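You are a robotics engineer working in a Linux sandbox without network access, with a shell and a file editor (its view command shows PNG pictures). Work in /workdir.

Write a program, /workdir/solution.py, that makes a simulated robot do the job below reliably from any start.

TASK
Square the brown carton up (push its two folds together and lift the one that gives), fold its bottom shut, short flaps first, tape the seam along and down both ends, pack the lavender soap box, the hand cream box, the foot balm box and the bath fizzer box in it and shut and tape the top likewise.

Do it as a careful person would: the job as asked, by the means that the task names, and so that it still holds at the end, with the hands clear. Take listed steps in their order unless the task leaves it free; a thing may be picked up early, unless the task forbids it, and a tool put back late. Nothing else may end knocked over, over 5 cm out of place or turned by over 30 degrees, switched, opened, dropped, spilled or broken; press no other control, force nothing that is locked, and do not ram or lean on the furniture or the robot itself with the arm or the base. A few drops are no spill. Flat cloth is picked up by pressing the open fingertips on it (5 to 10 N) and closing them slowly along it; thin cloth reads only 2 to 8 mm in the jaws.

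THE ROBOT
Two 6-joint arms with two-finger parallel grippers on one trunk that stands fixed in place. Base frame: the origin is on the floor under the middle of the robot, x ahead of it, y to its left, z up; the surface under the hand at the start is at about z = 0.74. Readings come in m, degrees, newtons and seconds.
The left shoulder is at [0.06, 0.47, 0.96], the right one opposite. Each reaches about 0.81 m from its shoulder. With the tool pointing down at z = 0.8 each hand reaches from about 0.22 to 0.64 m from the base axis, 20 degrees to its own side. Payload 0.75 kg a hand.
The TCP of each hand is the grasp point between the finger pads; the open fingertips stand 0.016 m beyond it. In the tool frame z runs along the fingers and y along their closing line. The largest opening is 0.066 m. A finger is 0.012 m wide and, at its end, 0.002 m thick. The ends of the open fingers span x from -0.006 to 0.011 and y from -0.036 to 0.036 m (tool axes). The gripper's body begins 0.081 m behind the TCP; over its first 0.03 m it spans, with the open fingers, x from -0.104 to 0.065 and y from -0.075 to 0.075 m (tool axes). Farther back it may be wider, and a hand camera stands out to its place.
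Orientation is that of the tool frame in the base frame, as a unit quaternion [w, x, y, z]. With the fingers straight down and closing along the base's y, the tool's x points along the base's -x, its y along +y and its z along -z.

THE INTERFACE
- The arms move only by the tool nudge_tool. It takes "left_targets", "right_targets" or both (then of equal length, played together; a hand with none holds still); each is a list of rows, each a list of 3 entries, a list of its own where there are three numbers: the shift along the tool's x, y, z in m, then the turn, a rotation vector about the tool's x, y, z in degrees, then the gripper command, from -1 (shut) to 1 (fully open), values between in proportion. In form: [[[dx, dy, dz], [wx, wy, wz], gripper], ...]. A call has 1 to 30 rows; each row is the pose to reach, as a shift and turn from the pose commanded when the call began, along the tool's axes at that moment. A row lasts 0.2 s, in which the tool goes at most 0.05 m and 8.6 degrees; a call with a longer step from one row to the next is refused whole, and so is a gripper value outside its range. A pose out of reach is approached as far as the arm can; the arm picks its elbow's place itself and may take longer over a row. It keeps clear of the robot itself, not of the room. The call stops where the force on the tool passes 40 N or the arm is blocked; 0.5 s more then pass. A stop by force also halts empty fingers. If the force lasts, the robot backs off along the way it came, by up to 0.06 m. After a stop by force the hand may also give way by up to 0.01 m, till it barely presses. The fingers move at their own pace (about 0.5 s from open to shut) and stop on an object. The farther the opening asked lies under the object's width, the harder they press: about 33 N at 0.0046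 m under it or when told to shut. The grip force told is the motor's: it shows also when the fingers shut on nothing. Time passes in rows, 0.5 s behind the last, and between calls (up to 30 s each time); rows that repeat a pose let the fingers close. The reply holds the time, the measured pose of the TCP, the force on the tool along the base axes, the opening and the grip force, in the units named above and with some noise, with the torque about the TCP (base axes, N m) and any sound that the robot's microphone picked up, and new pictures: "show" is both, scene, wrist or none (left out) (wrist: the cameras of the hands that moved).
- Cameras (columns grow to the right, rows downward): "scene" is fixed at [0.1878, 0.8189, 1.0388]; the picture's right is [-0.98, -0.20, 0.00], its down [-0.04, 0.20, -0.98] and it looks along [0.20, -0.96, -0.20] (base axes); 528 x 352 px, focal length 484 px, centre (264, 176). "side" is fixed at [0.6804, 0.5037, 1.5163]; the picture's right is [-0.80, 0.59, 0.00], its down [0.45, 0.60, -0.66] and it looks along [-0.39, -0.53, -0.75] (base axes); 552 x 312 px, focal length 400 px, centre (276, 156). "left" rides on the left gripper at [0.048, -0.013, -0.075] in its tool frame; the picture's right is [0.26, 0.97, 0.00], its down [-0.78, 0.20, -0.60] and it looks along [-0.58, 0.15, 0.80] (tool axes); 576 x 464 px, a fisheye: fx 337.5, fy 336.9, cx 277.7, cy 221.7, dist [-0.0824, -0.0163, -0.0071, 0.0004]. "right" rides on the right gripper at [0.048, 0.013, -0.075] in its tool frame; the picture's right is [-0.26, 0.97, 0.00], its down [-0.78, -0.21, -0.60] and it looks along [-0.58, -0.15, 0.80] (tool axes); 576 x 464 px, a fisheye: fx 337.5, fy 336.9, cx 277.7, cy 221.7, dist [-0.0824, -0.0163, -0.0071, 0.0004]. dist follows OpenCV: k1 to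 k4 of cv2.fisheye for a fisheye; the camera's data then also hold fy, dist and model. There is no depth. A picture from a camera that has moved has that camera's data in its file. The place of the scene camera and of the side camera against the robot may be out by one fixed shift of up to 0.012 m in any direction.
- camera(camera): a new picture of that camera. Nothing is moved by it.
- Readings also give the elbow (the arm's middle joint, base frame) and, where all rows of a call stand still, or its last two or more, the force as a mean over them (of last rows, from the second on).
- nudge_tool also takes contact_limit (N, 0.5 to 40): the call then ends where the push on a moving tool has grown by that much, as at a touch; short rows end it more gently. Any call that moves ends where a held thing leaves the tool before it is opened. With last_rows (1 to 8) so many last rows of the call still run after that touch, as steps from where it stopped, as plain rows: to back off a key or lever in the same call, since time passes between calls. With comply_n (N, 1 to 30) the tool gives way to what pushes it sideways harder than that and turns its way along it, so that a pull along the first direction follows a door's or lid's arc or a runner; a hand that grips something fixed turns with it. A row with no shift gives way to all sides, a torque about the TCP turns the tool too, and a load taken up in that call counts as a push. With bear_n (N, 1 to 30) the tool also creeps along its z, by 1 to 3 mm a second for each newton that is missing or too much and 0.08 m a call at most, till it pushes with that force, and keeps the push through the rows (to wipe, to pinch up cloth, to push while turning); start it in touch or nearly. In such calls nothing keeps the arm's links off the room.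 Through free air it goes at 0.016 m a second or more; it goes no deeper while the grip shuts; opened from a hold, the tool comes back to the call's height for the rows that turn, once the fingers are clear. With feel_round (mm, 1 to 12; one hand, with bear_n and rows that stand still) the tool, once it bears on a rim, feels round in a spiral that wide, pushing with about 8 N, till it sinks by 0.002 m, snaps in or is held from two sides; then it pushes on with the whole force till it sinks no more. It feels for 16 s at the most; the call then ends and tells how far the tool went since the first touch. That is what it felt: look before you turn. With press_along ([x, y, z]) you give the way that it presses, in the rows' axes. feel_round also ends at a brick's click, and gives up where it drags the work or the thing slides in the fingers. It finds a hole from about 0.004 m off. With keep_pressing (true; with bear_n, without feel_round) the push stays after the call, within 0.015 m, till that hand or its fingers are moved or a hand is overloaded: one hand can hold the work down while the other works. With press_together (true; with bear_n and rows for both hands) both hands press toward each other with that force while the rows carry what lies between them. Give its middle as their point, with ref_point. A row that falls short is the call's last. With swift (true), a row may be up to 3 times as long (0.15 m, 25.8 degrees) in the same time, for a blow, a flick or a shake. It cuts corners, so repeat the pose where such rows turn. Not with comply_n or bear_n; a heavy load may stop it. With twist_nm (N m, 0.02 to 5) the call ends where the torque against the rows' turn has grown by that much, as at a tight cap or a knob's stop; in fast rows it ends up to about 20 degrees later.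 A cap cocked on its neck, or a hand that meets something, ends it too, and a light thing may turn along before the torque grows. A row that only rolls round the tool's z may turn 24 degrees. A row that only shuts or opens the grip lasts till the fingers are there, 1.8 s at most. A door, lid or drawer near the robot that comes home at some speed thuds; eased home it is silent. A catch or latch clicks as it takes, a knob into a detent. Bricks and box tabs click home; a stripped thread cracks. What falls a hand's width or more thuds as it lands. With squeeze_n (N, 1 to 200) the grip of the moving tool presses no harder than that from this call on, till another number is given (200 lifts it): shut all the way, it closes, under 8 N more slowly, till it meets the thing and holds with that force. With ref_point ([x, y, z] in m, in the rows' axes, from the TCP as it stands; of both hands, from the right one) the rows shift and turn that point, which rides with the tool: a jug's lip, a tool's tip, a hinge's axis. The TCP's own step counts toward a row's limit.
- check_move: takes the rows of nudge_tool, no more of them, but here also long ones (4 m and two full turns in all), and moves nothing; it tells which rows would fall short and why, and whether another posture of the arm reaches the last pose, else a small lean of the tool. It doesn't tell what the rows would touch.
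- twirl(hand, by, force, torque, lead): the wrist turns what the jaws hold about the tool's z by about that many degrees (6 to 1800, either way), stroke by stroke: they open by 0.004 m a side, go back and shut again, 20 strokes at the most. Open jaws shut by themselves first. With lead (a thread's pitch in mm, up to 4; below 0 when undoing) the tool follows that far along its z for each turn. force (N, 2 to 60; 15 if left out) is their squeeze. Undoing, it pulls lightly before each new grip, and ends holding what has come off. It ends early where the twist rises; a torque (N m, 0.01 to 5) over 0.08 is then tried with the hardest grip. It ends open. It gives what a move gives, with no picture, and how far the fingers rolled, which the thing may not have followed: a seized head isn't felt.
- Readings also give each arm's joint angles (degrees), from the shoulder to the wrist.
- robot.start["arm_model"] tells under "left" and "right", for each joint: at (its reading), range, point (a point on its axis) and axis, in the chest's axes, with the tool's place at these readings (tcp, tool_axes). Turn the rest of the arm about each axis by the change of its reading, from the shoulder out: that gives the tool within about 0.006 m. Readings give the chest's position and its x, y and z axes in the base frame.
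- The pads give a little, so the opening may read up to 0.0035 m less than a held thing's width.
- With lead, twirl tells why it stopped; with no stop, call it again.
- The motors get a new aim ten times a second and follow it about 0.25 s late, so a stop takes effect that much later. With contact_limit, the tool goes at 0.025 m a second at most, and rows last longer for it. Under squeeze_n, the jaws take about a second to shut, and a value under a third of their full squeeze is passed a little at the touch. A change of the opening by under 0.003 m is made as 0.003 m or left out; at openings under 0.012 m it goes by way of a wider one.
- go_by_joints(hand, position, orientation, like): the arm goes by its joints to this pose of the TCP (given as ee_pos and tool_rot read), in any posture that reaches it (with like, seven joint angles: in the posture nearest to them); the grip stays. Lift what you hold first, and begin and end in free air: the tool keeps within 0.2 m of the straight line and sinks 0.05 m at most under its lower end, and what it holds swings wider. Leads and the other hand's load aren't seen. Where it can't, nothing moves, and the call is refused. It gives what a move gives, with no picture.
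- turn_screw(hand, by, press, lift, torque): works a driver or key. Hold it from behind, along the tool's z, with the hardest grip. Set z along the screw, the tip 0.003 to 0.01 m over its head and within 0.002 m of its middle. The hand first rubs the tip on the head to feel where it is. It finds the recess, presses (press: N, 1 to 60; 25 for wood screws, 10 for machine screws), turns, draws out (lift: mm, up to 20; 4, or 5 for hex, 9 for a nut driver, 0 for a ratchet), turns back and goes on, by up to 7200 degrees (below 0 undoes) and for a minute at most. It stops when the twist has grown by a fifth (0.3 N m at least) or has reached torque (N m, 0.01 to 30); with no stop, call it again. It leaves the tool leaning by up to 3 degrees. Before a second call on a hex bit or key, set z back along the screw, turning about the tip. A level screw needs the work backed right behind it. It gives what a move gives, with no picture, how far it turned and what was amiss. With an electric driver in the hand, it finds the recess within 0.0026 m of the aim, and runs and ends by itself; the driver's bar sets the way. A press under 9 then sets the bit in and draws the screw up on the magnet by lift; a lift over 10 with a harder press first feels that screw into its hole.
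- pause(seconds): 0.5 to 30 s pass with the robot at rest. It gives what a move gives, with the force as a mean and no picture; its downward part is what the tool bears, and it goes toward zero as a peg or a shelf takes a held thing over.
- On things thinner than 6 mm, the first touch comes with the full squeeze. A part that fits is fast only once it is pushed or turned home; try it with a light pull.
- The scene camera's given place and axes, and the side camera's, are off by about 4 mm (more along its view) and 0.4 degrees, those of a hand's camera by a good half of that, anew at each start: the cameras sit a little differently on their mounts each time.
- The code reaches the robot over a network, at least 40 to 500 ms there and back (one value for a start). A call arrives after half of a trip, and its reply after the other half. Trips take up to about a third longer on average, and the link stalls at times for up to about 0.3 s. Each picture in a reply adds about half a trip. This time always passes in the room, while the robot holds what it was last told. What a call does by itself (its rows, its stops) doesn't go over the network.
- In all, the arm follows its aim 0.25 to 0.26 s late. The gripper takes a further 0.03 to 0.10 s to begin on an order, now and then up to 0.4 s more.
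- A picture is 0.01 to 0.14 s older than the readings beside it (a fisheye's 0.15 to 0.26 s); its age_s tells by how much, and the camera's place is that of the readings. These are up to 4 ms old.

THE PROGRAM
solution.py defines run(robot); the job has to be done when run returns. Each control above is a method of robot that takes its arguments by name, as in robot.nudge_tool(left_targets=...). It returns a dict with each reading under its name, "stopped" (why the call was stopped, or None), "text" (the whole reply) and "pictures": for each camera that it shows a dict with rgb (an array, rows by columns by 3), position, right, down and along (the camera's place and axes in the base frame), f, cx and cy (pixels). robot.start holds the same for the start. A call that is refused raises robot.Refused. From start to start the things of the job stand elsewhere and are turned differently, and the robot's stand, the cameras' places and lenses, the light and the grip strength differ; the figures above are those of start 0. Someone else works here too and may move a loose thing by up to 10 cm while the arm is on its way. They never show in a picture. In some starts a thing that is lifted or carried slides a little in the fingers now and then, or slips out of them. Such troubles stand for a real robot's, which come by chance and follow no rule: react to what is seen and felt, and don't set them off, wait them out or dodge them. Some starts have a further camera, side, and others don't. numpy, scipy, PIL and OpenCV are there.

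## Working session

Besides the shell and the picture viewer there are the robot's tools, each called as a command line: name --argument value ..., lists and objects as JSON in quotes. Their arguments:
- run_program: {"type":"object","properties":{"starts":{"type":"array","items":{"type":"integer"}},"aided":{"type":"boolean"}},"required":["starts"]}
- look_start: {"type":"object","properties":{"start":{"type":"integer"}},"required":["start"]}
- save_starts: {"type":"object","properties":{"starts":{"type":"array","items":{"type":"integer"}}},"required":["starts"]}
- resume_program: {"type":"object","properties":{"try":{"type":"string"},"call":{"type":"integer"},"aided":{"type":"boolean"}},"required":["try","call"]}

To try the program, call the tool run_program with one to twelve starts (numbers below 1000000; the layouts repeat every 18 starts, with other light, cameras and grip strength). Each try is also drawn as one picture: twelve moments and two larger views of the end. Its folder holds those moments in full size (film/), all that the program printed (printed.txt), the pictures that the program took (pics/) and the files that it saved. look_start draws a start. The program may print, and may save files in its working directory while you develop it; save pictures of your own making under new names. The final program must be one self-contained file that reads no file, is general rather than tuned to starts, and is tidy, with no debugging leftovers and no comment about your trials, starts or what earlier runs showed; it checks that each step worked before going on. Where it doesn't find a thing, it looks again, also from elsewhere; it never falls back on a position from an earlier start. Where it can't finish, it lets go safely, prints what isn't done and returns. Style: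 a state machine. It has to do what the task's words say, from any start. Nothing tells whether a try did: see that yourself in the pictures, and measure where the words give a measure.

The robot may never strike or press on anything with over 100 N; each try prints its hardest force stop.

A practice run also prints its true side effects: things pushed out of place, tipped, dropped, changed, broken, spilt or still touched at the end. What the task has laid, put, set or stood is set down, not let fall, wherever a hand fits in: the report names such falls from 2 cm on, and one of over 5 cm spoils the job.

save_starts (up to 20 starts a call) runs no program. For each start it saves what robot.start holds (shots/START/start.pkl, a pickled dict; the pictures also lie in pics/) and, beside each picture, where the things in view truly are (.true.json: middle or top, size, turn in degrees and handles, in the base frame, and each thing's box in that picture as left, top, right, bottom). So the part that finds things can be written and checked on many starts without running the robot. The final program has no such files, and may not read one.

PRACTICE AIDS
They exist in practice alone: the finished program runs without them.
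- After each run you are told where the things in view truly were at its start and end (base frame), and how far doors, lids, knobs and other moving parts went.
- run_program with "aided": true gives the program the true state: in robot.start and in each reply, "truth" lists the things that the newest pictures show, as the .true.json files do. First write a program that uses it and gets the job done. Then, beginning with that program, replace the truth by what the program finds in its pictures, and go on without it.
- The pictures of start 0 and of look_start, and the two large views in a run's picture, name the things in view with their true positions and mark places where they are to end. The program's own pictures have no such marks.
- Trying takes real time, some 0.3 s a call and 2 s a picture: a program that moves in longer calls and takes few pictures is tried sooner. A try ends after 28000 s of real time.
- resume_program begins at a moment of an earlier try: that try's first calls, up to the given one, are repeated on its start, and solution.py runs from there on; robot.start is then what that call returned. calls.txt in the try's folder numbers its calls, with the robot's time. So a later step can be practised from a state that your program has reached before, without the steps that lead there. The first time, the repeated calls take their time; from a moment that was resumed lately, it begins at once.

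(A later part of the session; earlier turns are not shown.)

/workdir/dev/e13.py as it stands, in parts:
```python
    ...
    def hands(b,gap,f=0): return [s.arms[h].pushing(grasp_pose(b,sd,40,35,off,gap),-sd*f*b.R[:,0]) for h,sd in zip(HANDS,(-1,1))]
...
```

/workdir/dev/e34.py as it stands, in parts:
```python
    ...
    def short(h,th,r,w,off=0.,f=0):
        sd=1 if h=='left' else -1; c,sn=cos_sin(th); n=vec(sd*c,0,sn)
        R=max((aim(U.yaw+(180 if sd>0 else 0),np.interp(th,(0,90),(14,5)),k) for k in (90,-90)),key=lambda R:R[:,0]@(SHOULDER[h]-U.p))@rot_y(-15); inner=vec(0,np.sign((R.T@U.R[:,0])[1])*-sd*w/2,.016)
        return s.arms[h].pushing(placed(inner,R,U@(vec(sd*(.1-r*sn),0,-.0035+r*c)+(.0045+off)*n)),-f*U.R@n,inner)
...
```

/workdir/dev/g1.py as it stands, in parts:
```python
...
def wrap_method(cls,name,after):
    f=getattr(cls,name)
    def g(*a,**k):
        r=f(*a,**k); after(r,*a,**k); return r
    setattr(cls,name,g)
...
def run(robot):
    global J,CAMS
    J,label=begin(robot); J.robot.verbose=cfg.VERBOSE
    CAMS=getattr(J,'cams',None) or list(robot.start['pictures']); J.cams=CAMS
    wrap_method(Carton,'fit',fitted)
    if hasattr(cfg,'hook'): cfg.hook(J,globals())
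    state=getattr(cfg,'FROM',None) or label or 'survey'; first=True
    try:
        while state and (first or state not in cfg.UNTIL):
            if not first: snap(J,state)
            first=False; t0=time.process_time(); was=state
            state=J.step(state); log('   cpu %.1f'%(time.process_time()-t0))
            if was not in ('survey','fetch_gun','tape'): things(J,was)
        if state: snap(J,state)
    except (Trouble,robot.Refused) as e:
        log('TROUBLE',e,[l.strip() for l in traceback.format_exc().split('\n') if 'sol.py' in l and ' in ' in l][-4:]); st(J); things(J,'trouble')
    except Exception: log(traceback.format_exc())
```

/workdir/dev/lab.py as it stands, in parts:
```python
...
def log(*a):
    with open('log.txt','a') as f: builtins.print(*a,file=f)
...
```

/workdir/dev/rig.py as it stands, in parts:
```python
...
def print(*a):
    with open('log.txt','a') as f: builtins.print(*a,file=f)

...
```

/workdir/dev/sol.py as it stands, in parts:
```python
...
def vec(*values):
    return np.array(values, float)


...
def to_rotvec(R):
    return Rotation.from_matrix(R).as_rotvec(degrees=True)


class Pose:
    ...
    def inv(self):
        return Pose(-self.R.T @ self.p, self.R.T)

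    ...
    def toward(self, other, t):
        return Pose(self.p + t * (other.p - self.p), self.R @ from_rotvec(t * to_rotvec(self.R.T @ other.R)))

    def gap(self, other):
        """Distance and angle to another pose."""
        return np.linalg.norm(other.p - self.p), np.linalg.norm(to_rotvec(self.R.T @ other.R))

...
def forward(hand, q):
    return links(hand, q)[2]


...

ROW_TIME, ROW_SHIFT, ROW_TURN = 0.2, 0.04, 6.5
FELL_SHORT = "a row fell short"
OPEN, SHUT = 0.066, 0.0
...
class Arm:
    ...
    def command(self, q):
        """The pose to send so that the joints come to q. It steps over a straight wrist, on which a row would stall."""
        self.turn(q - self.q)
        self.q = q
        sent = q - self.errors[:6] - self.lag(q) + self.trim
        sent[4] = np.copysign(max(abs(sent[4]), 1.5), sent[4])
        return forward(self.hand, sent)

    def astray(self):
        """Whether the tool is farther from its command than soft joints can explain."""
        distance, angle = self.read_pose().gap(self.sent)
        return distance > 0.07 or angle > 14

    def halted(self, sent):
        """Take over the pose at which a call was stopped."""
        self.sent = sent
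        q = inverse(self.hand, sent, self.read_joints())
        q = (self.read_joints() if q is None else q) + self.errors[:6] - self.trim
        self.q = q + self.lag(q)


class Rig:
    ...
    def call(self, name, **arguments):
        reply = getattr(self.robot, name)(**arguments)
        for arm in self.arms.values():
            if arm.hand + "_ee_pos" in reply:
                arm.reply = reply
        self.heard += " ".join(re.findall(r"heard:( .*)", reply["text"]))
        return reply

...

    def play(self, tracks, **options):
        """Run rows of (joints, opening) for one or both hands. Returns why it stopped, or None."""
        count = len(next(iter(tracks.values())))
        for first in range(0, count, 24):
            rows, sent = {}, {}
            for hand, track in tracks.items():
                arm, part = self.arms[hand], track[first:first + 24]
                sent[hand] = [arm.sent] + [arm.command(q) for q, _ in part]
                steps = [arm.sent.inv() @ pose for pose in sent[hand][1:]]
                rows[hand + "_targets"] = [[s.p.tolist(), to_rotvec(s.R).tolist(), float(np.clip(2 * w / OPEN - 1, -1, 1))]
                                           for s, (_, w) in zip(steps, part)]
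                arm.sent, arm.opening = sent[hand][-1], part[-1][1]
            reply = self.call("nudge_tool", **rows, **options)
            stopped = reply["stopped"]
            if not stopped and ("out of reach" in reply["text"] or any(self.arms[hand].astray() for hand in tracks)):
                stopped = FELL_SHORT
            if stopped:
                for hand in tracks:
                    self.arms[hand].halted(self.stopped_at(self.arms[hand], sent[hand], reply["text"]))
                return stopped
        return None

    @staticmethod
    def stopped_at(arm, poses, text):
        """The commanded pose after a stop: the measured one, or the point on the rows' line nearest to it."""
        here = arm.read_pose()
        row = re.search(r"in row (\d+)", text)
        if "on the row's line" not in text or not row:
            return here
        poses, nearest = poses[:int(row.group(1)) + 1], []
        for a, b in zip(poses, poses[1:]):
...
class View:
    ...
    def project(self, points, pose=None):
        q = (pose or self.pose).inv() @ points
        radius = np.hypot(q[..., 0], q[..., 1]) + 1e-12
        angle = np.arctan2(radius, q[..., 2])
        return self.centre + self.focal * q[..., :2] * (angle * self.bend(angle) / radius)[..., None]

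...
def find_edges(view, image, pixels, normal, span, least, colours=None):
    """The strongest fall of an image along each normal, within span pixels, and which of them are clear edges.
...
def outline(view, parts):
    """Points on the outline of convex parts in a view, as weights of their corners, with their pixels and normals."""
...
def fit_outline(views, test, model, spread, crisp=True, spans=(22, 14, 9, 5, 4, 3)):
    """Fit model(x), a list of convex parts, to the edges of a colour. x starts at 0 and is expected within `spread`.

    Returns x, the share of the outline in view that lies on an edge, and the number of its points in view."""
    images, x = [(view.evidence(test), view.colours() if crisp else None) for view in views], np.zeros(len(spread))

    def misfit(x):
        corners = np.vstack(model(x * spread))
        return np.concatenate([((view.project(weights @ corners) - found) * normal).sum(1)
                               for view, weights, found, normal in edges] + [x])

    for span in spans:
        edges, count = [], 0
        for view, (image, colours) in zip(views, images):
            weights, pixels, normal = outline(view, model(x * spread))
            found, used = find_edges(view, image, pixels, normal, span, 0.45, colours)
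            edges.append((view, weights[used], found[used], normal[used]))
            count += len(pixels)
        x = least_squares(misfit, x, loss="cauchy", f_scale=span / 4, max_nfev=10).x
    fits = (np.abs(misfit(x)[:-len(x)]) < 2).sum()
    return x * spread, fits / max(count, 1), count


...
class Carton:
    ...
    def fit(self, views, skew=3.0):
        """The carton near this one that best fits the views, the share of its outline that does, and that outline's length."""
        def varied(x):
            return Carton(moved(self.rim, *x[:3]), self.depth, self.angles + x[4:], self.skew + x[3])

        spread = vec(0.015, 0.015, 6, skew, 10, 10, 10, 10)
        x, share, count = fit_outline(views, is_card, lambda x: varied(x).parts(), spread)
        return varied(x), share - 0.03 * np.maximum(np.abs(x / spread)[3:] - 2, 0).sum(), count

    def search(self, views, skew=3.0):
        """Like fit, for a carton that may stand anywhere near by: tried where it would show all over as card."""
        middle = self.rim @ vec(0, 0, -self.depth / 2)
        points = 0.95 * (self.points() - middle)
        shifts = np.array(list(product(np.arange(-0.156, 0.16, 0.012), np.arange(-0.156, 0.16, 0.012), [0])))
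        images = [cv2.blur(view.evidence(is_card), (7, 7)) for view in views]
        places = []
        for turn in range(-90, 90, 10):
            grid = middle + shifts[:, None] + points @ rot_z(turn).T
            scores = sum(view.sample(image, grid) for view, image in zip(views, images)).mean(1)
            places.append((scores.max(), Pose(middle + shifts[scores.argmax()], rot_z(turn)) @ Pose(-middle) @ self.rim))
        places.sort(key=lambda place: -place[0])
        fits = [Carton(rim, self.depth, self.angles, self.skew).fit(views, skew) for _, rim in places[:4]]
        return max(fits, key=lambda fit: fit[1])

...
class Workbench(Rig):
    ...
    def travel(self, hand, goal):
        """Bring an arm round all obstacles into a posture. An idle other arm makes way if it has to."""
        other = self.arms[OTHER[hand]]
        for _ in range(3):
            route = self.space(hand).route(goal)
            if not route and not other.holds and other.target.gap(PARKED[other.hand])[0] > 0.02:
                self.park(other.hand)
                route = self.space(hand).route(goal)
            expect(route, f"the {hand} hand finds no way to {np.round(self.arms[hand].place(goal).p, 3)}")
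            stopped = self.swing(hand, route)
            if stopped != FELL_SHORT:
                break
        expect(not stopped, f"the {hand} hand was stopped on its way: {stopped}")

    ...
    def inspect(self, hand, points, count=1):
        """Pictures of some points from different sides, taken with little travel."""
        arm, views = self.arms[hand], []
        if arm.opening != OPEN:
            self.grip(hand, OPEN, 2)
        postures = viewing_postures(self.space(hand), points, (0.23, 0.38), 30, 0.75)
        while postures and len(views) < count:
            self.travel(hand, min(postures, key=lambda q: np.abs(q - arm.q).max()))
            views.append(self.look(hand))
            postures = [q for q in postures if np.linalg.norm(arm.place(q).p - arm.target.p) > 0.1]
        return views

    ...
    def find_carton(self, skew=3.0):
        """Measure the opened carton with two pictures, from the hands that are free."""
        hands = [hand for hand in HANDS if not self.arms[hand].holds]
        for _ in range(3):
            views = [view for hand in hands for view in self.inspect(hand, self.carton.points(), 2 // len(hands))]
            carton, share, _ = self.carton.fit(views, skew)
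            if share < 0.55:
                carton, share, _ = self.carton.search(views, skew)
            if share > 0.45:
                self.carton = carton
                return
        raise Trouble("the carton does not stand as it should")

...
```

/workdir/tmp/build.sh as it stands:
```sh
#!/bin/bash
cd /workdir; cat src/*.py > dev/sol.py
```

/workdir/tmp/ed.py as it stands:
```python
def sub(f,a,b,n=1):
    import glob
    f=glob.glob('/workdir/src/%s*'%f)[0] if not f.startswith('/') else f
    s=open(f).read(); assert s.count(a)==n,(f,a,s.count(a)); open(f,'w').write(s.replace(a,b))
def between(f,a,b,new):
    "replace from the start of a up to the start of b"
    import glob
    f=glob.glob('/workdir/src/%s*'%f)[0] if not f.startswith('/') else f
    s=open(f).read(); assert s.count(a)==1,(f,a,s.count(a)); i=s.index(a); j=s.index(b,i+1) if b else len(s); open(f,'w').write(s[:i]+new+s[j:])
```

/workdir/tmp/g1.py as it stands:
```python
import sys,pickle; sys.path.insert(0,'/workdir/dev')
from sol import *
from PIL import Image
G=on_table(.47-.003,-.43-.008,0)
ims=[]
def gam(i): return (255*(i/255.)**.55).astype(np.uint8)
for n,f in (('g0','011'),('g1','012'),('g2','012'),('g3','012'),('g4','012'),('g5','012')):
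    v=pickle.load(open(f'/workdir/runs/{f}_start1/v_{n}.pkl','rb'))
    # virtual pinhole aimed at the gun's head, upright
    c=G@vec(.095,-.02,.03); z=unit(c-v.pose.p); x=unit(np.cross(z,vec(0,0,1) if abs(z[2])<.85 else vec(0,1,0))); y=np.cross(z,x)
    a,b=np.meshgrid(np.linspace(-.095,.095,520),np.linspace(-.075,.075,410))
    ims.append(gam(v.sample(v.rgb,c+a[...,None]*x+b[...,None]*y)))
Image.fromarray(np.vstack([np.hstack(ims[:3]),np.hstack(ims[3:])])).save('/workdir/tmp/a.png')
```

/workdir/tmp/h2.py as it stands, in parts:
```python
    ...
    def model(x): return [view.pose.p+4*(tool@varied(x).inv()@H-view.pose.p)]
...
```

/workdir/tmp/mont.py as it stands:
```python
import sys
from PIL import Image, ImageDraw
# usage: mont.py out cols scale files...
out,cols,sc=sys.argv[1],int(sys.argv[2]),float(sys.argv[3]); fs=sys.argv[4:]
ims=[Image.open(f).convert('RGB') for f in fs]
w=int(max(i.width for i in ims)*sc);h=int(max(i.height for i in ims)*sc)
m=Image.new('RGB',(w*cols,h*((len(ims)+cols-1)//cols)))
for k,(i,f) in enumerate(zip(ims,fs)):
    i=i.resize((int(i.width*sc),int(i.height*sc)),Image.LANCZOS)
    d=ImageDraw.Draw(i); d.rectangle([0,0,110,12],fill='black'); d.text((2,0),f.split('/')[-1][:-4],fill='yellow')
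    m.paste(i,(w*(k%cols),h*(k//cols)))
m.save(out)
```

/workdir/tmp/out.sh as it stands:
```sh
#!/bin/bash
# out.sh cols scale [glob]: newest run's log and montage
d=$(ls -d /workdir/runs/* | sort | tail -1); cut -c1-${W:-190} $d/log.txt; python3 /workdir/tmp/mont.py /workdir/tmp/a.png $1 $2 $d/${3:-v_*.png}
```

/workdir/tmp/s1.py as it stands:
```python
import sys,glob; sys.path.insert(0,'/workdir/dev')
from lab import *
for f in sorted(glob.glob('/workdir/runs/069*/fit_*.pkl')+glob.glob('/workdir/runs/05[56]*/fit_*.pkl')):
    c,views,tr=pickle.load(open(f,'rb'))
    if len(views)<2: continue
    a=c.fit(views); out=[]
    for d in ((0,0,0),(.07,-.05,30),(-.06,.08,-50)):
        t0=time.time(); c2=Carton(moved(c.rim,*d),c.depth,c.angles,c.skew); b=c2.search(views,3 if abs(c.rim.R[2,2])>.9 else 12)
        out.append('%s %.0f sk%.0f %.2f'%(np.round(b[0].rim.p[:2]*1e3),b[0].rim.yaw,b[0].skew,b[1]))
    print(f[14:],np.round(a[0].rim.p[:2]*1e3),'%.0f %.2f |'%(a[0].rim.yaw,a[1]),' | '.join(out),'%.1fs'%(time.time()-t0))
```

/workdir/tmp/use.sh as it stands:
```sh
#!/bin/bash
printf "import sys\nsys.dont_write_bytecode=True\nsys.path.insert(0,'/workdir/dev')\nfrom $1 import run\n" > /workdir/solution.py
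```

View /workdir/tmp/a.png

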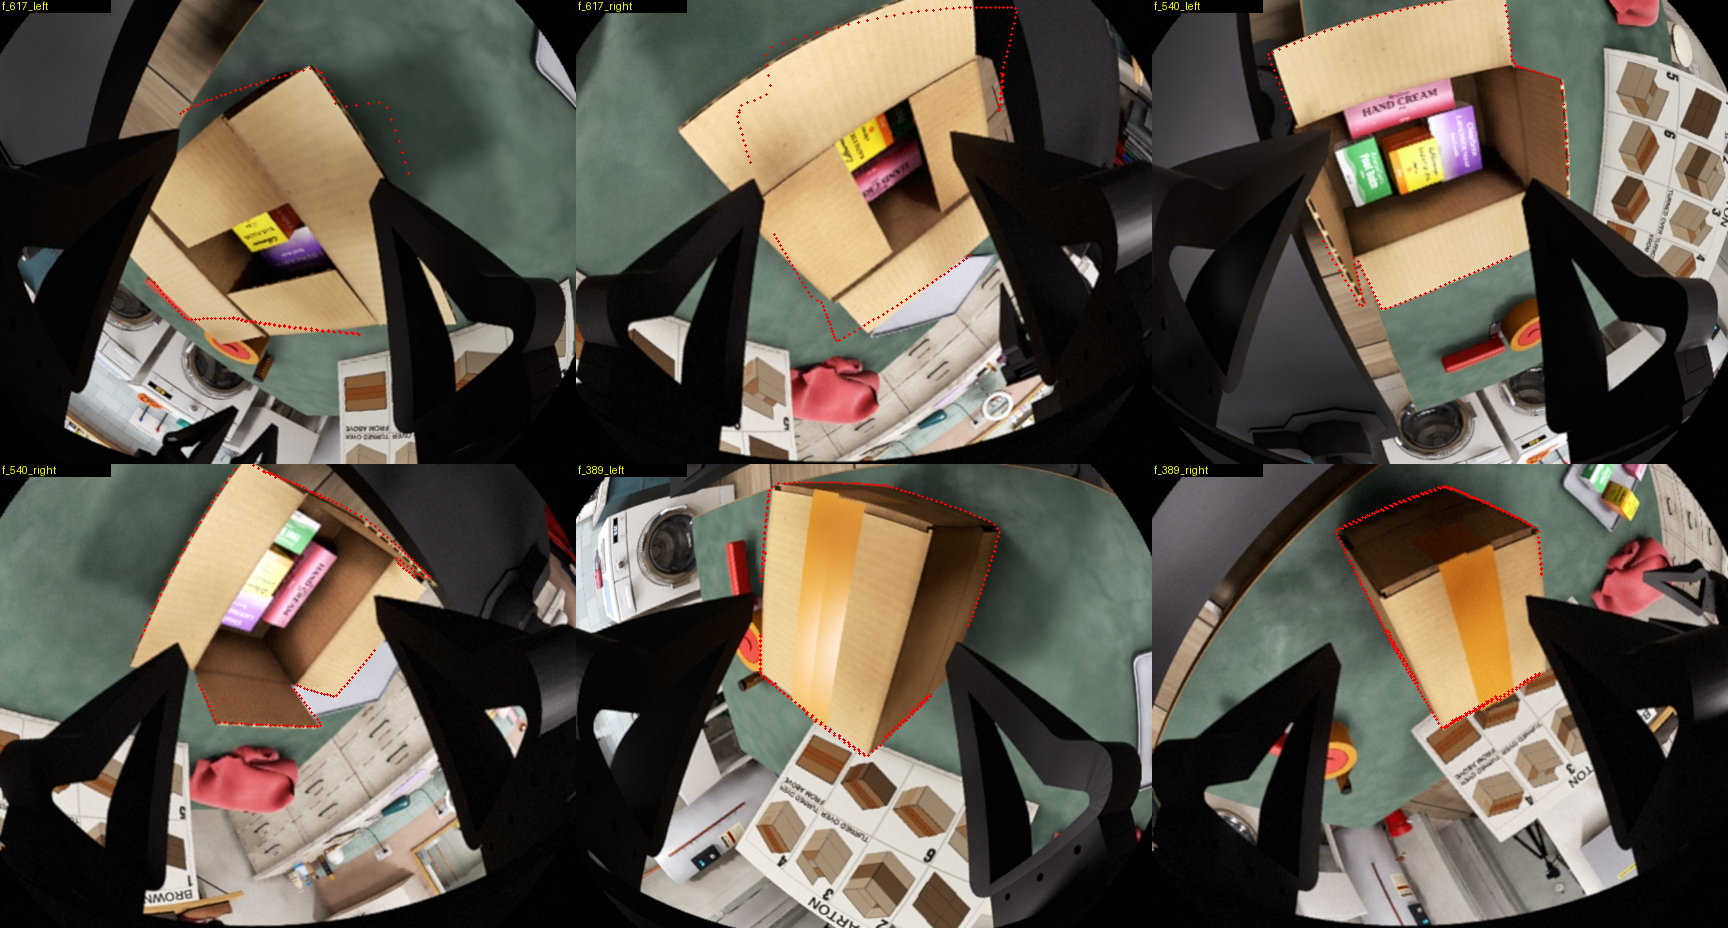

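```bash
cd /workdir/tmp; cat > e.py <<'E'
from ed import *
between('30','    def misfit(x):','    return x * spread, fits','''    def offsets(x):
        corners = np.vstack(model(x * spread))
        return np.concatenate([((view.project(weights @ corners) - found) * normal).sum(1) for view, weights, found, normal in edges])

    def misfit(x):
        scaled = 4 * offsets(x) / span
        return np.r_[span / 4 * np.sign(scaled) * np.sqrt(np.log1p(scaled ** 2)), x]

    for span in spans:
        edges, count = [], 0
        for view, (image, colours) in zip(views, images):
            weights, pixels, normal = outline(view, model(x * spread))
            found, used = find_edges(view, image, pixels, normal, span, 0.45, colours)
            edges.append((view, weights[used], found[used], normal[used]))
            count += len(pixels)
        x = least_squares(misfit, x, max_nfev=10).x
    fits = (np.abs(offsets(x)) < 2).sum()
''')
sub('60','share - 0.03 *','share - 0.08 *')
sub('60','''        fits = [Carton(rim, self.depth, self.angles, self.skew).fit(views, skew) for _, rim in places[:4]]
''','''        fits = [Carton(rim, self.depth, self.angles, self.skew).fit(views, skew) for rim in [self.rim] + [rim for _, rim in places[:3]]]
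''')
sub('70','''            carton, share, _ = self.carton.fit(views, skew)
            if share < 0.55:
                carton, share, _ = self.carton.search(views, skew)
            if share > 0.45:''','''            carton, share, _ = self.carton.search(views, skew)
            if share > 0.45:''')
s=open('/workdir/dev/g1.py').read()
s=s.replace("    wrap_method(Carton,'fit',fitted)\n","    wrap_method(Carton,'search',fitted); wrap_method(Workbench,'check_carton',lambda *a:log('   checked'))\n")
open('/workdir/dev/g1.py','w').write(s)
E
python3 e.py; bash build.sh; cd ..; sed -i 's#runs/069\*/fit_\*.pkl#runs/074*/fit_*.pkl#' tmp/s1.py; python3 tmp/s1.py; bash tmp/use.sh g1
```

```text
056_start1/fit_167.pkl [390. -95.] -105 0.72 | [390. -95.] -105 sk50 0.72 | [390. -95.] -105 sk50 0.72 | [390. -96.] -105 sk50 0.72 1.7s
056_start1/fit_189.pkl [424. -52.] -105 0.78 | [424. -52.] -105 sk-1 0.78 | [424. -52.] -105 sk-1 0.78 | [424. -52.] -105 sk-1 0.79 1.6s
056_start1/fit_211.pkl [380. -98.] -71 0.78 | [380. -98.] -71 sk1 0.78 | [380. -98.] -71 sk1 0.78 | [380. -98.] -71 sk1 0.78 1.6s
056_start1/fit_243.pkl [377. -89.] 104 0.80 | [377. -89.] 104 sk3 0.81 | [377. -89.] 104 sk3 0.81 | [377. -89.] 104 sk3 0.81 1.6s
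056_start1/fit_260.pkl [ 386. -110.] 165 0.77 | [ 386. -110.] 165 sk3 0.79 | [ 386. -110.] 165 sk3 0.78 | [ 386. -110.] 165 sk3 0.80 1.6s
074_start1/fit_389.pkl [ 384. -111.] 163 0.62 | [ 384. -111.] 163 sk1 0.65 | [ 384. -111.] 163 sk1 0.63 | [ 384. -111.] 163 sk1 0.64 1.7s
074_start1/fit_411.pkl [ 380. -116.] 164 0.34 | [ 437. -130.] 164 sk-2 0.82 | [ 437. -130.] 164 sk-2 0.81 | [ 437. -130.] 164 sk-2 0.81 1.5s
074_start1/fit_431.pkl [323.   9.] -174 0.61 | [323.   9.] -174 sk-1 0.61 | [323.   9.] -174 sk-1 0.61 | [323.   9.] -174 sk-1 0.61 1.5s
074_start1/fit_446.pkl [320.   8.] -176 0.68 | [320.   8.] -176 sk-1 0.69 | [320.   8.] -176 sk-1 0.69 | [320.   8.] -176 sk-1 0.69 1.5s
074_start1/fit_540.pkl [320.  10.] -175 0.56 | [320.  10.] -175 sk-1 0.57 | [320.  10.] -175 sk-1 0.57 | [320.  10.] -175 sk-1 0.57 1.4s
074_start1/fit_559.pkl [ 373. -105.] 166 0.58 | [ 373. -107.] 165 sk-3 0.60 | [ 373. -105.] 166 sk-3 0.59 | [ 373. -105.] 166 sk-3 0.59 1.4s
074_start1/fit_575.pkl [ 372. -108.] 165 0.81 | [ 372. -108.] 165 sk-1 0.81 | [ 372. -108.] 165 sk-1 0.81 | [ 372. -108.] 165 sk-1 0.81 1.4s
074_start1/fit_591.pkl [ 374. -108.] 164 0.75 | [ 374. -108.] 164 sk-2 0.75 | [ 374. -108.] 164 sk-2 0.74 | [ 374. -108.] 164 sk-2 0.75 1.4s
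074_start1/fit_617.pkl [ 370. -110.] 166 0.45 | [ 370. -110.] 166 sk-2 0.45 | [ 368. -111.] 167 sk-0 0.51 | [ 368. -110.] 167 sk0 0.54 1.5s
```

```bash
cd /workdir/tmp; cat > e.py <<'E'
from ed import *
sub('70','points, (0.23, 0.38), 30, 0.75)','points, (0.26, 0.39), 30, 0.75)')
sub('70','''        for _ in range(3):
            views = [view for hand in hands''','''        for enough in (0.55, 0.45, 0.38):
            views = [view for hand in hands''')
sub('70','''            if share > 0.45:
                self.carton''','''            if share > enough:
                self.carton''')
E
python3 e.py; bash build.sh; cd ..; (timeout 550 python3 dev/dry.py 053 1 0 6 > /tmp/d1.txt 2>&1 &) ; timeout 550 python3 dev/dry.py 053 2 5 8 > /tmp/d2.txt 2>&1; sleep 20; cat /tmp/d1.txt /tmp/d2.txt | grep -i "layout\|trouble\|fold_\|Error\|finish\|carry" | cut -c1-150
```

```text
=== layout 2
  fold_short_flaps cpu 0 robot 34 
    carry [ 0.38  -0.1    0.911] 110 -> [ 0.395 -0.093  0.911] 167 goal [ 0.395 -0.093  0.911] 167
  fold_long_flaps cpu 1 robot 63 1.0
    carry [ 0.395 -0.093  0.845] 167 -> [ 0.3   -0.028  0.845] -135 goal [ 0.3   -0.028  0.845] -135
    carry [ 0.3   -0.028  0.845] -135 -> [ 0.375 -0.11   0.845] 158 goal [ 0.375 -0.11   0.845] 158
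  fold_short_flaps cpu 1 robot 63 
  fold_long_flaps cpu 0 robot 28 1.0
  finish cpu 0 robot 7 
=== layout 5
  fold_short_flaps cpu 0 robot 32 
    carry [ 0.38  -0.1    0.911] 110 -> [ 0.395 -0.08   0.911] 167 goal [ 0.395 -0.08   0.911] 167
  fold_long_flaps cpu 1 robot 64 1.0
    carry [ 0.395 -0.08   0.845] 167 -> [ 0.32  -0.003  0.845] -175 goal [ 0.32  -0.003  0.845] -175
    carry [ 0.32  -0.003  0.845] -175 -> [ 0.385 -0.11   0.845] 158 goal [ 0.385 -0.11   0.845] 158
  fold_short_flaps cpu 1 robot 59 
  fold_long_flaps cpu 0 robot 28 1.0
  finish cpu 0 robot 13 
=== layout 8
  TROUBLE in stand_up the right hand cannot reach [ 0.366 -0.151  1.019]
```

resume_program --try "069_start1" --call 383 --aided true

```text
start 1: the program ran to its end; ended at 841 s after 26 calls; force stops 0; side effects: none; picture: runs/076_start1/film.png
truly, at the start (base frame, m): brown carton middle [0.446, -0.038, 0.742], turned -105.0 degrees; lavender soap box middle [0.355, 0.338, 0.759], turned -62.0 degrees; brown carton inside top [0.403, -0.027, 0.813], turned -105.0 degrees; hand cream box middle [0.432, 0.373, 0.761], turned -62.0 degrees; foot balm box middle [0.416, 0.214, 0.758], turned -62.0 degrees; bath fizzer box middle [0.494, 0.247, 0.769], turned -62.0 degrees; brown carton left bottom flap middle [0.374, 0.012, 0.748], turned to 0.0 degrees (shut 90.0, open 0.0); brown carton front bottom flap middle [0.362, -0.016, 0.742], turned to 0.0 degrees (shut 90.0, open 0.0); brown carton left wall middle [0.454, -0.009, 0.748], turned to 2.0 degrees (shut 90.0, open 0.0); brown carton back bottom flap middle [0.327, -0.152, 0.751], turned to 0.0 degrees (shut 90.0, open 0.0); brown carton back wall middle [0.41, -0.174, 0.751], turned to 178.0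 degrees (shut 90.0, open 0.0); brown carton right bottom flap middle [0.323, -0.182, 0.744], turned to -0.0 degrees (shut 90.0, open 0.0); brown carton left top flap middle [0.533, -0.03, 0.748], turned to 0.0 degrees (shut 90.0, open 0.0); brown carton front top flap middle [0.529, -0.06, 0.742], turned to 0.0 degrees (shut 90.0, open 0.0); brown carton right wall middle [0.402, -0.203, 0.744], turned to 2.0 degrees (shut 90.0, open 0.0); brown carton back top flap middle [0.494, -0.196, 0.751], turned to 0.0 degrees (shut 90.0, open 0.0)
truly, at the end (base frame, m): brown carton middle [0.365, -0.175, 0.792], turned 164.0 degrees; lavender soap box middle [0.354, 0.38, 0.759], turned -62.0 degrees; hand cream box middle [0.432, 0.416, 0.761], turned -62.0 degrees; foot balm box middle [0.416, 0.257, 0.758], turned -62.0 degrees; bath fizzer box middle [0.494, 0.29, 0.769], turned -62.0 degrees; brown carton back wall middle [0.4, -0.035, 0.792], turned to 91.4 degrees (shut 90.0, open 0.0); brown carton front top flap middle [0.365, -0.175, 0.879], turned to 0.2 degrees (shut 90.0, open 0.0); brown carton back top flap middle [0.4, -0.036, 0.879], turned to 1.1 degrees (shut 90.0, open 0.0); brown carton front bottom flap middle [0.375, -0.14, 0.742], turned to 90.8 degrees (shut 90.0, open 0.0); brown carton back bottom flap middle [0.391, -0.07, 0.742], turned to 90.7 degrees (shut 90.0, open 0.0); brown carton left bottom flap middle [0.447, -0.124, 0.752], turned to 99.8 degrees (shut 90.0, open 0.0); brown carton left wall middle [0.481, -0.132, 0.792], turned to 88.6 degrees (shut 90.0, open 0.0); brown carton right wall middle [0.285, -0.078, 0.792], turned to 88.6 degrees (shut 90.0, open 0.0); brown carton right top flap middle [0.284, -0.078, 0.875], turned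 to 0.0 degrees (shut 90.0, open 0.0); brown carton left top flap middle [0.481, -0.132, 0.875], turned to -0.0 degrees (shut 90.0, open 0.0); tape gun middle [0.47, -0.428, 0.769], turned 0.0 degrees
truly, parts that move: brown carton left bottom flap turns from 90 (shut) to 0 (open) degrees: 0 at the start, 0 to 101 on the way, 99.8 at the end; brown carton front bottom flap turns from 90 (shut) to 0 (open) degrees: 0 at the start, 0 to 90.8 on the way, 90.8 at the end; brown carton left wall turns from 90 (shut) to 0 (open) degrees: 2 at the start, 2 to 88.6 on the way, 88.6 at the end; brown carton back bottom flap turns from 90 (shut) to 0 (open) degrees: 0 at the start, 0 to 90.8 on the way, 90.7 at the end; brown carton back wall turns from 90 (shut) to 0 (open) degrees: 178 at the start, 91.4 to 178 on the way, 91.4 at the end; brown carton right bottom flap turns from 90 (shut) to 0 (open) degrees: -0 at the start, -0 to 99.1 on the way, 98.1 at the end; brown carton left top flap turns from 90 (shut) to 0 (open) degrees: 0 at the start, 0 to 0 on the way, -0 at the end; brown carton front top flap turns from 90 (shut) to 0 (open) degrees: 0 at the start, 0 to 0.3 on the way, 0.2 at the end
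```

```bash
cd /workdir; W=150 tmp/out.sh 2 1 't_*' | grep -v "cpu\|tray true\|box \[\|est centre"
```

```text
resumed turn_over 383
>> turn over
   fit#389 [ 0.383 -0.111  0.911] yaw 162.8 skew 0.9 [91. 83. 89. 87.] share 0.63 n 546 moved [ 2. -2.]
   REFUSED 406 nudge_tool row 12 steps farther than a row can; nothing moved
TROUBLE row 12 steps farther than a row can; nothing moved ['File "/workdir/dev/sol.py", line 1568, in travel', 'File "/workdir/dev/sol.py", line 392,
#406 t=838.7  l e[ -28.7    8.3 -147.4] 54.4° F[ 3.2 -2.9 -2.9] w66.0 r e[-0.4  5.1  5.7] 1.4° F[ 0.8 -0.1 -0.6] w65.8
   box#409 [ 0.383 -0.105  0.792] yaw 165.1 up [-0.003  0.001  1.   ] rms 1.1 bbf=90 btf=1 bw=91 fbf=90 ftf=0 lbf=99 ltf=0 lw=88 rtf=0 rw=88Traceback (most recent call last):
  File "/workdir/tmp/mont.py", line 5, in <module>
    ims=[Image.open(f).convert('RGB') for f in fs]
         ~~~~~~~~~~^^^
    fp = builtins.open(filename, "rb")
FileNotFoundError: [Errno 2] No such file or directory: '/workdir/runs/076_start1/t_*'
```

```bash
cd /workdir/tmp; cat > e.py <<'E'
from ed import *
between('20','    def play(self, tracks','    @staticmethod','''    def play(self, tracks, **options):
        """Run rows of (joints, opening) for one or both hands. Returns why it stopped, or None."""
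        arms = [self.arms[hand] for hand in tracks]
        poses, openings = [[arm.sent for arm in arms]], [None]
        for row in zip(*tracks.values()):
            last, new = poses[-1], [arm.command(q) for arm, (q, _) in zip(arms, row)]
            count = int(np.max([np.array(a.gap(b)) / LONGEST_ROW for a, b in zip(last, new)])) + 1
            poses += [[a.toward(b, (i + 1) / count) for a, b in zip(last, new)] for i in range(count)]
            openings += [[opening for _, opening in row]] * count
        for first in range(0, len(poses) - 1, 28):
            sent, rows = list(zip(*poses[first:first + 29])), {}
            for arm, path, widths in zip(arms, sent, zip(*openings[first + 1:first + 29])):
                steps = [path[0].inv() @ pose for pose in path[1:]]
                rows[arm.hand + "_targets"] = [[s.p.tolist(), to_rotvec(s.R).tolist(), float(np.clip(2 * w / OPEN - 1, -1, 1))]
                                               for s, w in zip(steps, widths)]
                arm.sent, arm.opening = path[-1], widths[-1]
            reply = self.call("nudge_tool", **rows, **options)
            stopped = reply["stopped"]
            if not stopped and ("out of reach" in reply["text"] or any(arm.astray() for arm in arms)):
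                stopped = FELL_SHORT
            if stopped:
                for arm, path in zip(arms, sent):
                    arm.halted(self.stopped_at(arm, path, reply["text"]))
                return stopped
        return None

''')
sub('20','ROW_TIME, ROW_SHIFT, ROW_TURN = 0.2, 0.04, 6.5','ROW_TIME, ROW_SHIFT, ROW_TURN, LONGEST_ROW = 0.2, 0.04, 6.5, vec(0.049, 8.4)')
E
python3 e.py; bash build.sh; cd ..; cat /tmp/d1.txt | grep -i "layout\|trouble\|fold_\|Error\|finish\|carry" | cut -c1-150; cat /tmp/d2.txt | tail -12
```

```text
=== layout 1
  fold_short_flaps cpu 0 robot 37 
    carry [ 0.38  -0.1    0.911] 110 -> [ 0.385 -0.08   0.911] 167 goal [ 0.385 -0.08   0.911] 167
  fold_long_flaps cpu 1 robot 62 1.0
    carry [ 0.385 -0.08   0.845] 167 -> [0.32  0.01  0.845] -175 goal [0.32  0.01  0.845] -175
    carry [0.32  0.01  0.845] -175 -> [ 0.385 -0.11   0.845] 158 goal [ 0.385 -0.11   0.845] 158
  fold_short_flaps cpu 1 robot 56 
  fold_long_flaps cpu 0 robot 28 0.8240250308693513
  finish cpu 0 robot 7 
=== layout 0
  fold_short_flaps cpu 1 robot 37 
    carry [ 0.38  -0.1    0.911] 110 -> [ 0.395 -0.08   0.911] 167 goal [ 0.395 -0.08   0.911] 167
  fold_long_flaps cpu 1 robot 63 1.0
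    carry [ 0.395 -0.08   0.845] 167 -> [ 0.32  -0.003  0.845] -175 goal [ 0.32  -0.003  0.845] -175
    carry [ 0.32  -0.003  0.845] -175 -> [ 0.385 -0.11   0.845] 158 goal [ 0.385 -0.11   0.845] 158
  fold_short_flaps cpu 1 robot 60 
  fold_long_flaps cpu 0 robot 27 1.0
  finish cpu 0 robot 7 
=== layout 6
  fold_short_flaps cpu 0 robot 36 
    carry [ 0.38  -0.1    0.911] 110 -> [ 0.315 -0.055  0.911] 177 goal [ 0.315 -0.055  0.911] 177
  fold_long_flaps cpu 38 robot 72 0.7646726401418704
    carry [ 0.315 -0.055  0.845] 177 -> [0.31  0.01  0.845] -175 goal [0.31  0.01  0.845] -175
    carry [0.31  0.01  0.845] -175 -> [ 0.335 -0.123  0.845] 148 goal [ 0.335 -0.123  0.845] 148
  fold_short_flaps cpu 19 robot 58 
  fold_long_flaps cpu 0 robot 34 0.8137570454064331
  finish cpu 0 robot 10 
    slide ['left'] [0.527 0.169 0.74 ] 156 -> [0.44 0.25 0.74] 156 True
  clear_tray cpu 0 robot 30 
    slide ['left', 'right'] [ 0.507 -0.225  0.74 ] -71 -> [ 0.42 -0.11  0.74] -90 False
    slide ['right'] [ 0.507 -0.225  0.74 ] -71 -> [ 0.402 -0.118  0.74 ] -71 True
  align_flat cpu 1 robot 21 
  sight_flat cpu 0 robot 10 False
    slide ['left', 'right'] [ 0.402 -0.118  0.74 ] -71 -> [ 0.42 -0.11  0.74] -90 True
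  align_flat cpu 1 robot 24 
  sight_flat cpu 0 robot 10 1.0
  open_flat cpu 0 robot 41 
  straighten cpu 0 robot 33 
  TROUBLE in stand_up the right hand cannot reach [ 0.366 -0.151  1.019]
```

resume_program --try "069_start1" --call 383 --aided true

```text
start 1: the program ran to its end; ended at 1137 s after 176 calls; force stops 0; side effects: none; picture: runs/077_start1/film.png
truly, at the start (base frame, m): brown carton middle [0.446, -0.038, 0.742], turned -105.0 degrees; lavender soap box middle [0.355, 0.338, 0.759], turned -62.0 degrees; brown carton inside top [0.403, -0.027, 0.813], turned -105.0 degrees; hand cream box middle [0.432, 0.373, 0.761], turned -62.0 degrees; foot balm box middle [0.416, 0.214, 0.758], turned -62.0 degrees; bath fizzer box middle [0.494, 0.247, 0.769], turned -62.0 degrees; brown carton left bottom flap middle [0.374, 0.012, 0.748], turned to 0.0 degrees (shut 90.0, open 0.0); brown carton front bottom flap middle [0.362, -0.016, 0.742], turned to 0.0 degrees (shut 90.0, open 0.0); brown carton left wall middle [0.454, -0.009, 0.748], turned to 2.0 degrees (shut 90.0, open 0.0); brown carton back bottom flap middle [0.327, -0.152, 0.751], turned to 0.0 degrees (shut 90.0, open 0.0); brown carton back wall middle [0.41, -0.174, 0.751], turned to 178.0 degrees (shut 90.0, open 0.0); brown carton right bottom flap middle [0.323, -0.182, 0.744], turned to -0.0 degrees (shut 90.0, open 0.0); brown carton left top flap middle [0.533, -0.03, 0.748], turned to 0.0 degrees (shut 90.0, open 0.0); brown carton front top flap middle [0.529, -0.06, 0.742], turned to 0.0 degrees (shut 90.0, open 0.0); brown carton right wall middle [0.402, -0.203, 0.744], turned to 2.0 degrees (shut 90.0, open 0.0); brown carton back top flap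 middle [0.494, -0.196, 0.751], turned to 0.0 degrees (shut 90.0, open 0.0)
truly, at the end (base frame, m): brown carton middle [0.361, -0.045, 0.792], turned -173.0 degrees; lavender soap box middle [0.403, 0.015, 0.762], turned -84.0 degrees; brown carton inside top [0.352, 0.026, 0.748], turned -173.0 degrees; hand cream box middle [0.342, 0.067, 0.764], turned 8.0 degrees; foot balm box middle [0.286, 0.0, 0.761], turned -86.0 degrees; bath fizzer box middle [0.343, 0.008, 0.771], turned -78.0 degrees; brown carton right top flap middle [0.249, 0.013, 0.875], turned to 0.0 degrees (shut 90.0, open 0.0); brown carton right wall middle [0.249, 0.013, 0.792], turned to 88.6 degrees (shut 90.0, open 0.0); brown carton front top flap middle [0.366, -0.08, 0.849], turned to -79.8 degrees (shut 90.0, open 0.0); brown carton back top flap middle [0.335, 0.132, 0.849], turned to -80.1 degrees (shut 90.0, open 0.0); brown carton back wall middle [0.34, 0.097, 0.792], turned to 91.4 degrees (shut 90.0, open 0.0); brown carton right bottom flap middle [0.285, 0.018, 0.746], turned to 89.9 degrees (shut 90.0, open 0.0); brown carton left top flap middle [0.451, 0.039, 0.875], turned to -0.0 degrees (shut 90.0, open 0.0); brown carton front bottom flap middle [0.357, -0.01, 0.742], turned to 90.3 degrees (shut 90.0, open 0.0); brown carton back bottom flap middle [0.344, 0.062, 0.742], turned to 90.3 degrees (shut 90.0, open 0.0); brown carton left wall middle [0.451, 0.039, 0.792], turned to 88.6 degrees (shut 90.0, open 0.0)
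truly, parts that move: brown carton left bottom flap turns from 90 (shut) to 0 (open) degrees: 0 at the start, 0 to 101 on the way, 89.9 at the end; brown carton front bottom flap turns from 90 (shut) to 0 (open) degrees: 0 at the start, 0 to 90.8 on the way, 90.3 at the end; brown carton left wall turns from 90 (shut) to 0 (open) degrees: 2 at the start, 2 to 88.6 on the way, 88.6 at the end; brown carton back bottom flap turns from 90 (shut) to 0 (open) degrees: 0 at the start, 0 to 90.8 on the way, 90.3 at the end; brown carton back wall turns from 90 (shut) to 0 (open) degrees: 178 at the start, 91.4 to 178 on the way, 91.4 at the end; brown carton right bottom flap turns from 90 (shut) to 0 (open) degrees: -0 at the start, -0 to 99.1 on the way, 89.9 at the end; brown carton left top flap turns from 90 (shut) to 0 (open) degrees: 0 at the start, 0 to 0 on the way, -0 at the end; brown carton front top flap turns from 90 (shut) to 0 (open) degrees: 0 at the start, -151.7 to 0.3 on the way, -79.8 at the end
```

```bash
cd /workdir; W=150 tmp/out.sh 2 1 't_*' 2>&1 | grep -v "cpu\|tray true\|box \[\|est centre"
```

```text
resumed turn_over 383
>> turn over
   fit#389 [ 0.383 -0.111  0.911] yaw 162.8 skew 0.8 [91. 87. 89. 88.] share 0.63 n 523 moved [ 2. -2.]
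   ! 410 right hand out of reach, approached as far as the arm can: row 4 (row 4: the arm can't take that pose from this posture; short by 0.005 m and
   fit#413 [ 0.379 -0.111  0.845] yaw 163.9 skew -0.9 [-2.  0.  5.  4.] share 0.74 n 286 moved [-4. -0.]
   box#416 [ 0.383 -0.105  0.792] yaw 165.0 up [ 0.001 -0.003  1.   ] rms 1.1 bbf=90 btf=1 bw=91 ftf=0 lbf=99 ltf=0 lw=88 rbf=98 rtf=0 rw=88
SNAP spread_flaps call 417 t 863.9
>> spread flaps
   checked
   fit#433 [0.329 0.01  0.845] yaw -174.7 skew -1.2 [ 0.  4.  3. -1.] share 0.74 n 360 moved [ 9. -0.]
   fit#447 [0.324 0.01  0.845] yaw -176.6 skew -2.5 [-71.   4. -78.  -3.] share 0.61 n 364 moved [-5.  0.]
   box#450 [0.325 0.016 0.792] yaw -174.3 up [ 0.003 -0.001  1.   ] rms 1.0 bbf=90 btf=-80 bw=91 fbf=90 ftf=-79 ltf=0 lw=88 rbf=97 rtf=0 rw=88
SNAP pack call 451 t 940.0
>> pack
   box#473 [0.325 0.017 0.792] yaw -174.2 up [ 0.001 -0.003  1.   ] rms 1.1 bbf=90 btf=-80 bw=91 ftf=-79 lbf=93 ltf=0 lw=88 rbf=94 rtf=0 rw=88
SNAP pack call 474 t 990.3
>> pack
   box#499 [0.326 0.017 0.792] yaw -173.8 up [-0.003  0.     1.   ] rms 1.0 bbf=90 btf=-80 bw=91 fbf=90 ftf=-79 lbf=90 ltf=0 lw=88 rtf=0 rw=88
SNAP pack call 500 t 1033.8
>> pack
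   box#518 [0.325 0.017 0.792] yaw -173.8 up [ 0.003 -0.001  1.   ] rms 1.0 bbf=90 btf=-80 bw=91 fbf=90 ftf=-79 ltf=0 lw=88 rbf=90 rtf=0 rw=88
SNAP pack call 519 t 1066.8
>> pack
   ! 541 stopped in row 3 (left hand): the held thing left the tool; the commanded pose is now the measured one
   fit#548 [0.351 0.02  0.845] yaw -174.0 skew -2.2 [-78.   3. -80.  10.] share 0.78 n 267 moved [27. 10.]
   box#551 [0.35  0.026 0.792] yaw -172.3 up [-0.003  0.001  1.   ] rms 0.9 bbf=90 btf=-80 bw=91 fbf=90 ftf=-79 lbf=89 ltf=0 lw=88 rtf=0 rw=88
SNAP fold_short_flaps call 552 t 1123.4
>> fold short flaps
TROUBLE the carton has been moved ['File "/workdir/dev/sol.py", line 1763, in carry_carton', 'File "/workdir/dev/sol.py", line 1738, in pinch', 'File 
#556 t=1134.7  l e[ 0.6  8.3 -2.3] 2.6° F[ 3.3 -0.9  1.5] w65.8 r e[-1.2 -1.5 -0.1] 1.7° F[-2.7 -5.4 -0.8] w66.0
   box#559 [0.35  0.026 0.792] yaw -172.3 up [ 0.002 -0.001  1.   ] rms 1.0 bbf=90 btf=-80 bw=91 fbf=90 ftf=-79 ltf=0 lw=88 rbf=89 rtf=0 rw=88
Traceback (most recent call last):
  File "/workdir/tmp/mont.py", line 5, in <module>
    ims=[Image.open(f).convert('RGB') for f in fs]
         ~~~~~~~~~~^^^
FileNotFoundError: [Errno 2] No such file or directory: '/workdir/runs/077_start1/t_*'
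```

```bash
cd /workdir
sed -n 519,548p runs/077_start1/calls.txt | tr '\n' ';'; cat > tmp/r1.py <<'E'
import sys,glob; sys.path.insert(0,'/workdir/dev')
from lab import *
run,hand,a,b=sys.argv[1],sys.argv[2],int(sys.argv[3]),int(sys.argv[4])
R=np.loadtxt(glob.glob('/workdir/runs/%s*/rec.txt'%run)[0] if '_' not in run else '/workdir/runs/%s/rec.txt'%run)
for r in R[(R[:,0]>=a)&(R[:,0]<=b)&(R[:,1]==(hand=='right'))]:
    s,m,w=forward(hand,r[2:8]),forward(hand,r[8:14]),forward(hand,r[32:38])
    print(int(r[0]),'want',np.round(1e3*w.p),'got-want',np.round(1e3*(m.p-w.p)),'%.1f°'%m.gap(w)[1],'sent-want',np.round(1e3*(s.p-w.p)),'F',np.round(r[14:17]),'trim',np.round(r[26:32],1),'q',np.round(r[8:14]))
E
echo; python3 tmp/r1.py 077 left 526 544;  python3 tmp/mont.py tmp/a.png 3 1 runs/077_start1/f_548*
```

```text
519 1066.8 s pause;520 1067.8 s nudge_tool;521 1069.3 s nudge_tool;522 1074.3 s nudge_tool;523 1075.7 s pause;524 1075.9 s camera;525 1077.9 s nudge_tool;526 1079.5 s nudge_tool;527 1080.7 s nudge_tool;528 1081.9 s nudge_tool;529 1083.1 s nudge_tool;530 1086.1 s nudge_tool;531 1088.2 s nudge_tool;532 1092.7 s nudge_tool;533 1093.9 s nudge_tool;534 1096.5 s nudge_tool;535 1098.8 s nudge_tool;536 1100.6 s nudge_tool;537 1102.3 s nudge_tool;538 1103.5 s nudge_tool;539 1104.7 s nudge_tool;540 1106.1 s nudge_tool;541 1107.9 s nudge_tool;542 1109.3 s nudge_tool;543 1111.8 s nudge_tool;544 1113.1 s pause;545 1113.4 s camera;546 1117.1 s nudge_tool;547 1118.4 s pause;548 1118.7 s camera;
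526 want [494. 284. 793.] got-want [1. 0. 4.] 0.4° sent-want [-2.  0. -3.] F [0. 0. 2.] trim [ 0.  0.  0.  0. -0.  0.] q [-22.  33.  96.  -4.  45.  45.]
527 want [494. 284. 793.] got-want [-1. -0. -2.] 0.6° sent-want [-2.  0. -6.] F [-2.  0.  2.] trim [-0.1  0.3  0.   0.1 -0.2  0.2] q [-22.  33.  96.  -4.  44.  46.]
528 want [494. 284. 793.] got-want [-1.  0. -2.] 0.5° sent-want [ 1.  0. -1.] F [-2.  2.  0.] trim [-0.2  0.2  0.   0.7 -0.4 -0.3] q [-22.  33.  96.  -4.  45.  45.]
529 want [494. 284. 793.] got-want [ 1.  0. -1.] 0.4° sent-want [ 3. -1.  5.] F [-0.  1. -1.] trim [-0.1  0.   0.   0.5 -0.6 -0.2] q [-22.  33.  96.  -3.  44.  45.]
530 want [494. 284. 793.] got-want [ 1.  0. -1.] 0.4° sent-want [ 3. -1.  5.] F [0. 0. 0.] trim [-0.1  0.   0.   0.5 -0.6 -0.2] q [-22.  33.  96.  -3.  44.  45.]
531 want [496. 285. 873.] got-want [ 0. -2. -2.] 0.3° sent-want [ 3. -1. 11.] F [ 1.  1. -4.] trim [-0.1  0.   0.   0.3 -0.2 -0.1] q [-22.  25.  91.  -3.  56.  44.]
532 want [320. -15. 920.] got-want [ 1. -2. -1.] 1.0° sent-want [ 0. -1. 13.] F [  4. -10.  -2.] trim [-0.1  0.   0.   0.3 -0.  -0. ] q [-62.  37.  62.   0.  74.  27.]
533 want [320. -15. 920.] got-want [-1. -0. -1.] 0.4° sent-want [-1.  0. 14.] F [ 4. -8. -2.] trim [ 0.2 -0.8  1.1 -0.5 -0.8  0.2] q [-62.  36.  64.  -1.  72.  27.]
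534 want [319. -14. 820.] got-want [-2.  1.  0.] 0.3° sent-want [-3.  3. -7.] F [-3.  2.  6.] trim [ 0.2 -0.2  1.1 -0.5 -0.8  0.2] q [-62.  42.  72.  -1.  57.  28.]
535 want [319. -14. 800.] got-want [-7. -4.  8.] 1.0° sent-want [-3.  3. -7.] F [-6.  6. 15.] trim [ 0.2 -0.2  1.1 -0.5 -0.8  0.2] q [-62.  43.  73.  -2.  55.  28.]
536 want [319. -14. 800.] got-want [-6. -7.  5.] 0.9° sent-want [  6.   6. -10.] F [-9.  6. 15.] trim [ 0.8  0.7  0.7 -0.  -0.7  0.3] q [-62.  44.  72.  -1.  55.  28.]
537 want [319. -14. 800.] got-want [-7. -6.  2.] 1.3° sent-want [  9.  14. -17.] F [-8.  2. 16.] trim [ 1.4  0.9  1.1  0.  -0.8  0.4] q [-62.  44.  72.  -1.  55.  28.]
538 want [319. -14. 800.] got-want [-4. -2.  2.] 1.0° sent-want [ 14.  20. -18.] F [-6. -2. 14.] trim [ 2.1  1.   1.1  0.1 -0.3  0.3] q [-62.  44.  72.  -1.  56.  28.]
539 want [319. -14. 800.] got-want [-4. -2.  1.] 0.8° sent-want [ 16.  21. -20.] F [-7. -2. 17.] trim [ 2.5  1.1  1.3 -0.  -0.6 -0. ] q [-62.  44.  72.  -1.  55.  28.]
540 want [319. -14. 800.] got-want [ 11.  10. -10.] 2.0° sent-want [ 16.  21. -20.] F [-2. -4. 10.] trim [ 2.5  1.1  1.3 -0.  -0.6 -0. ] q [-60.  45.  72.  -1.  56.  28.]
542 want [319. -11. 822.] got-want [24. 10. 11.] 3.2° sent-want [24.  9. 12.] F [ 2. -4. -0.] trim [ 2.5  0.3  0.3 -0.  -0.3 -0. ] q [-59.  42.  70.  -0.  60.  28.]
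543 want [ 342.   64. 1025.] got-want [17. 13. -5.] 2.9° sent-want [18. 14.  9.] F [ 2. -1. -2.] trim [ 2.5  0.3  0.3 -0.  -0.3 -0. ] q [-53.  27.  59.   1.  93.  50.]
544 want [ 342.   64. 1025.] got-want [16. 14. -4.] 2.9° sent-want [18. 14.  9.] F [ 0. -0. -2.] trim [ 2.5  0.3  0.3 -0.  -0.3 -0. ] q [-53.  27.  58.   1.  93.  50.]
```

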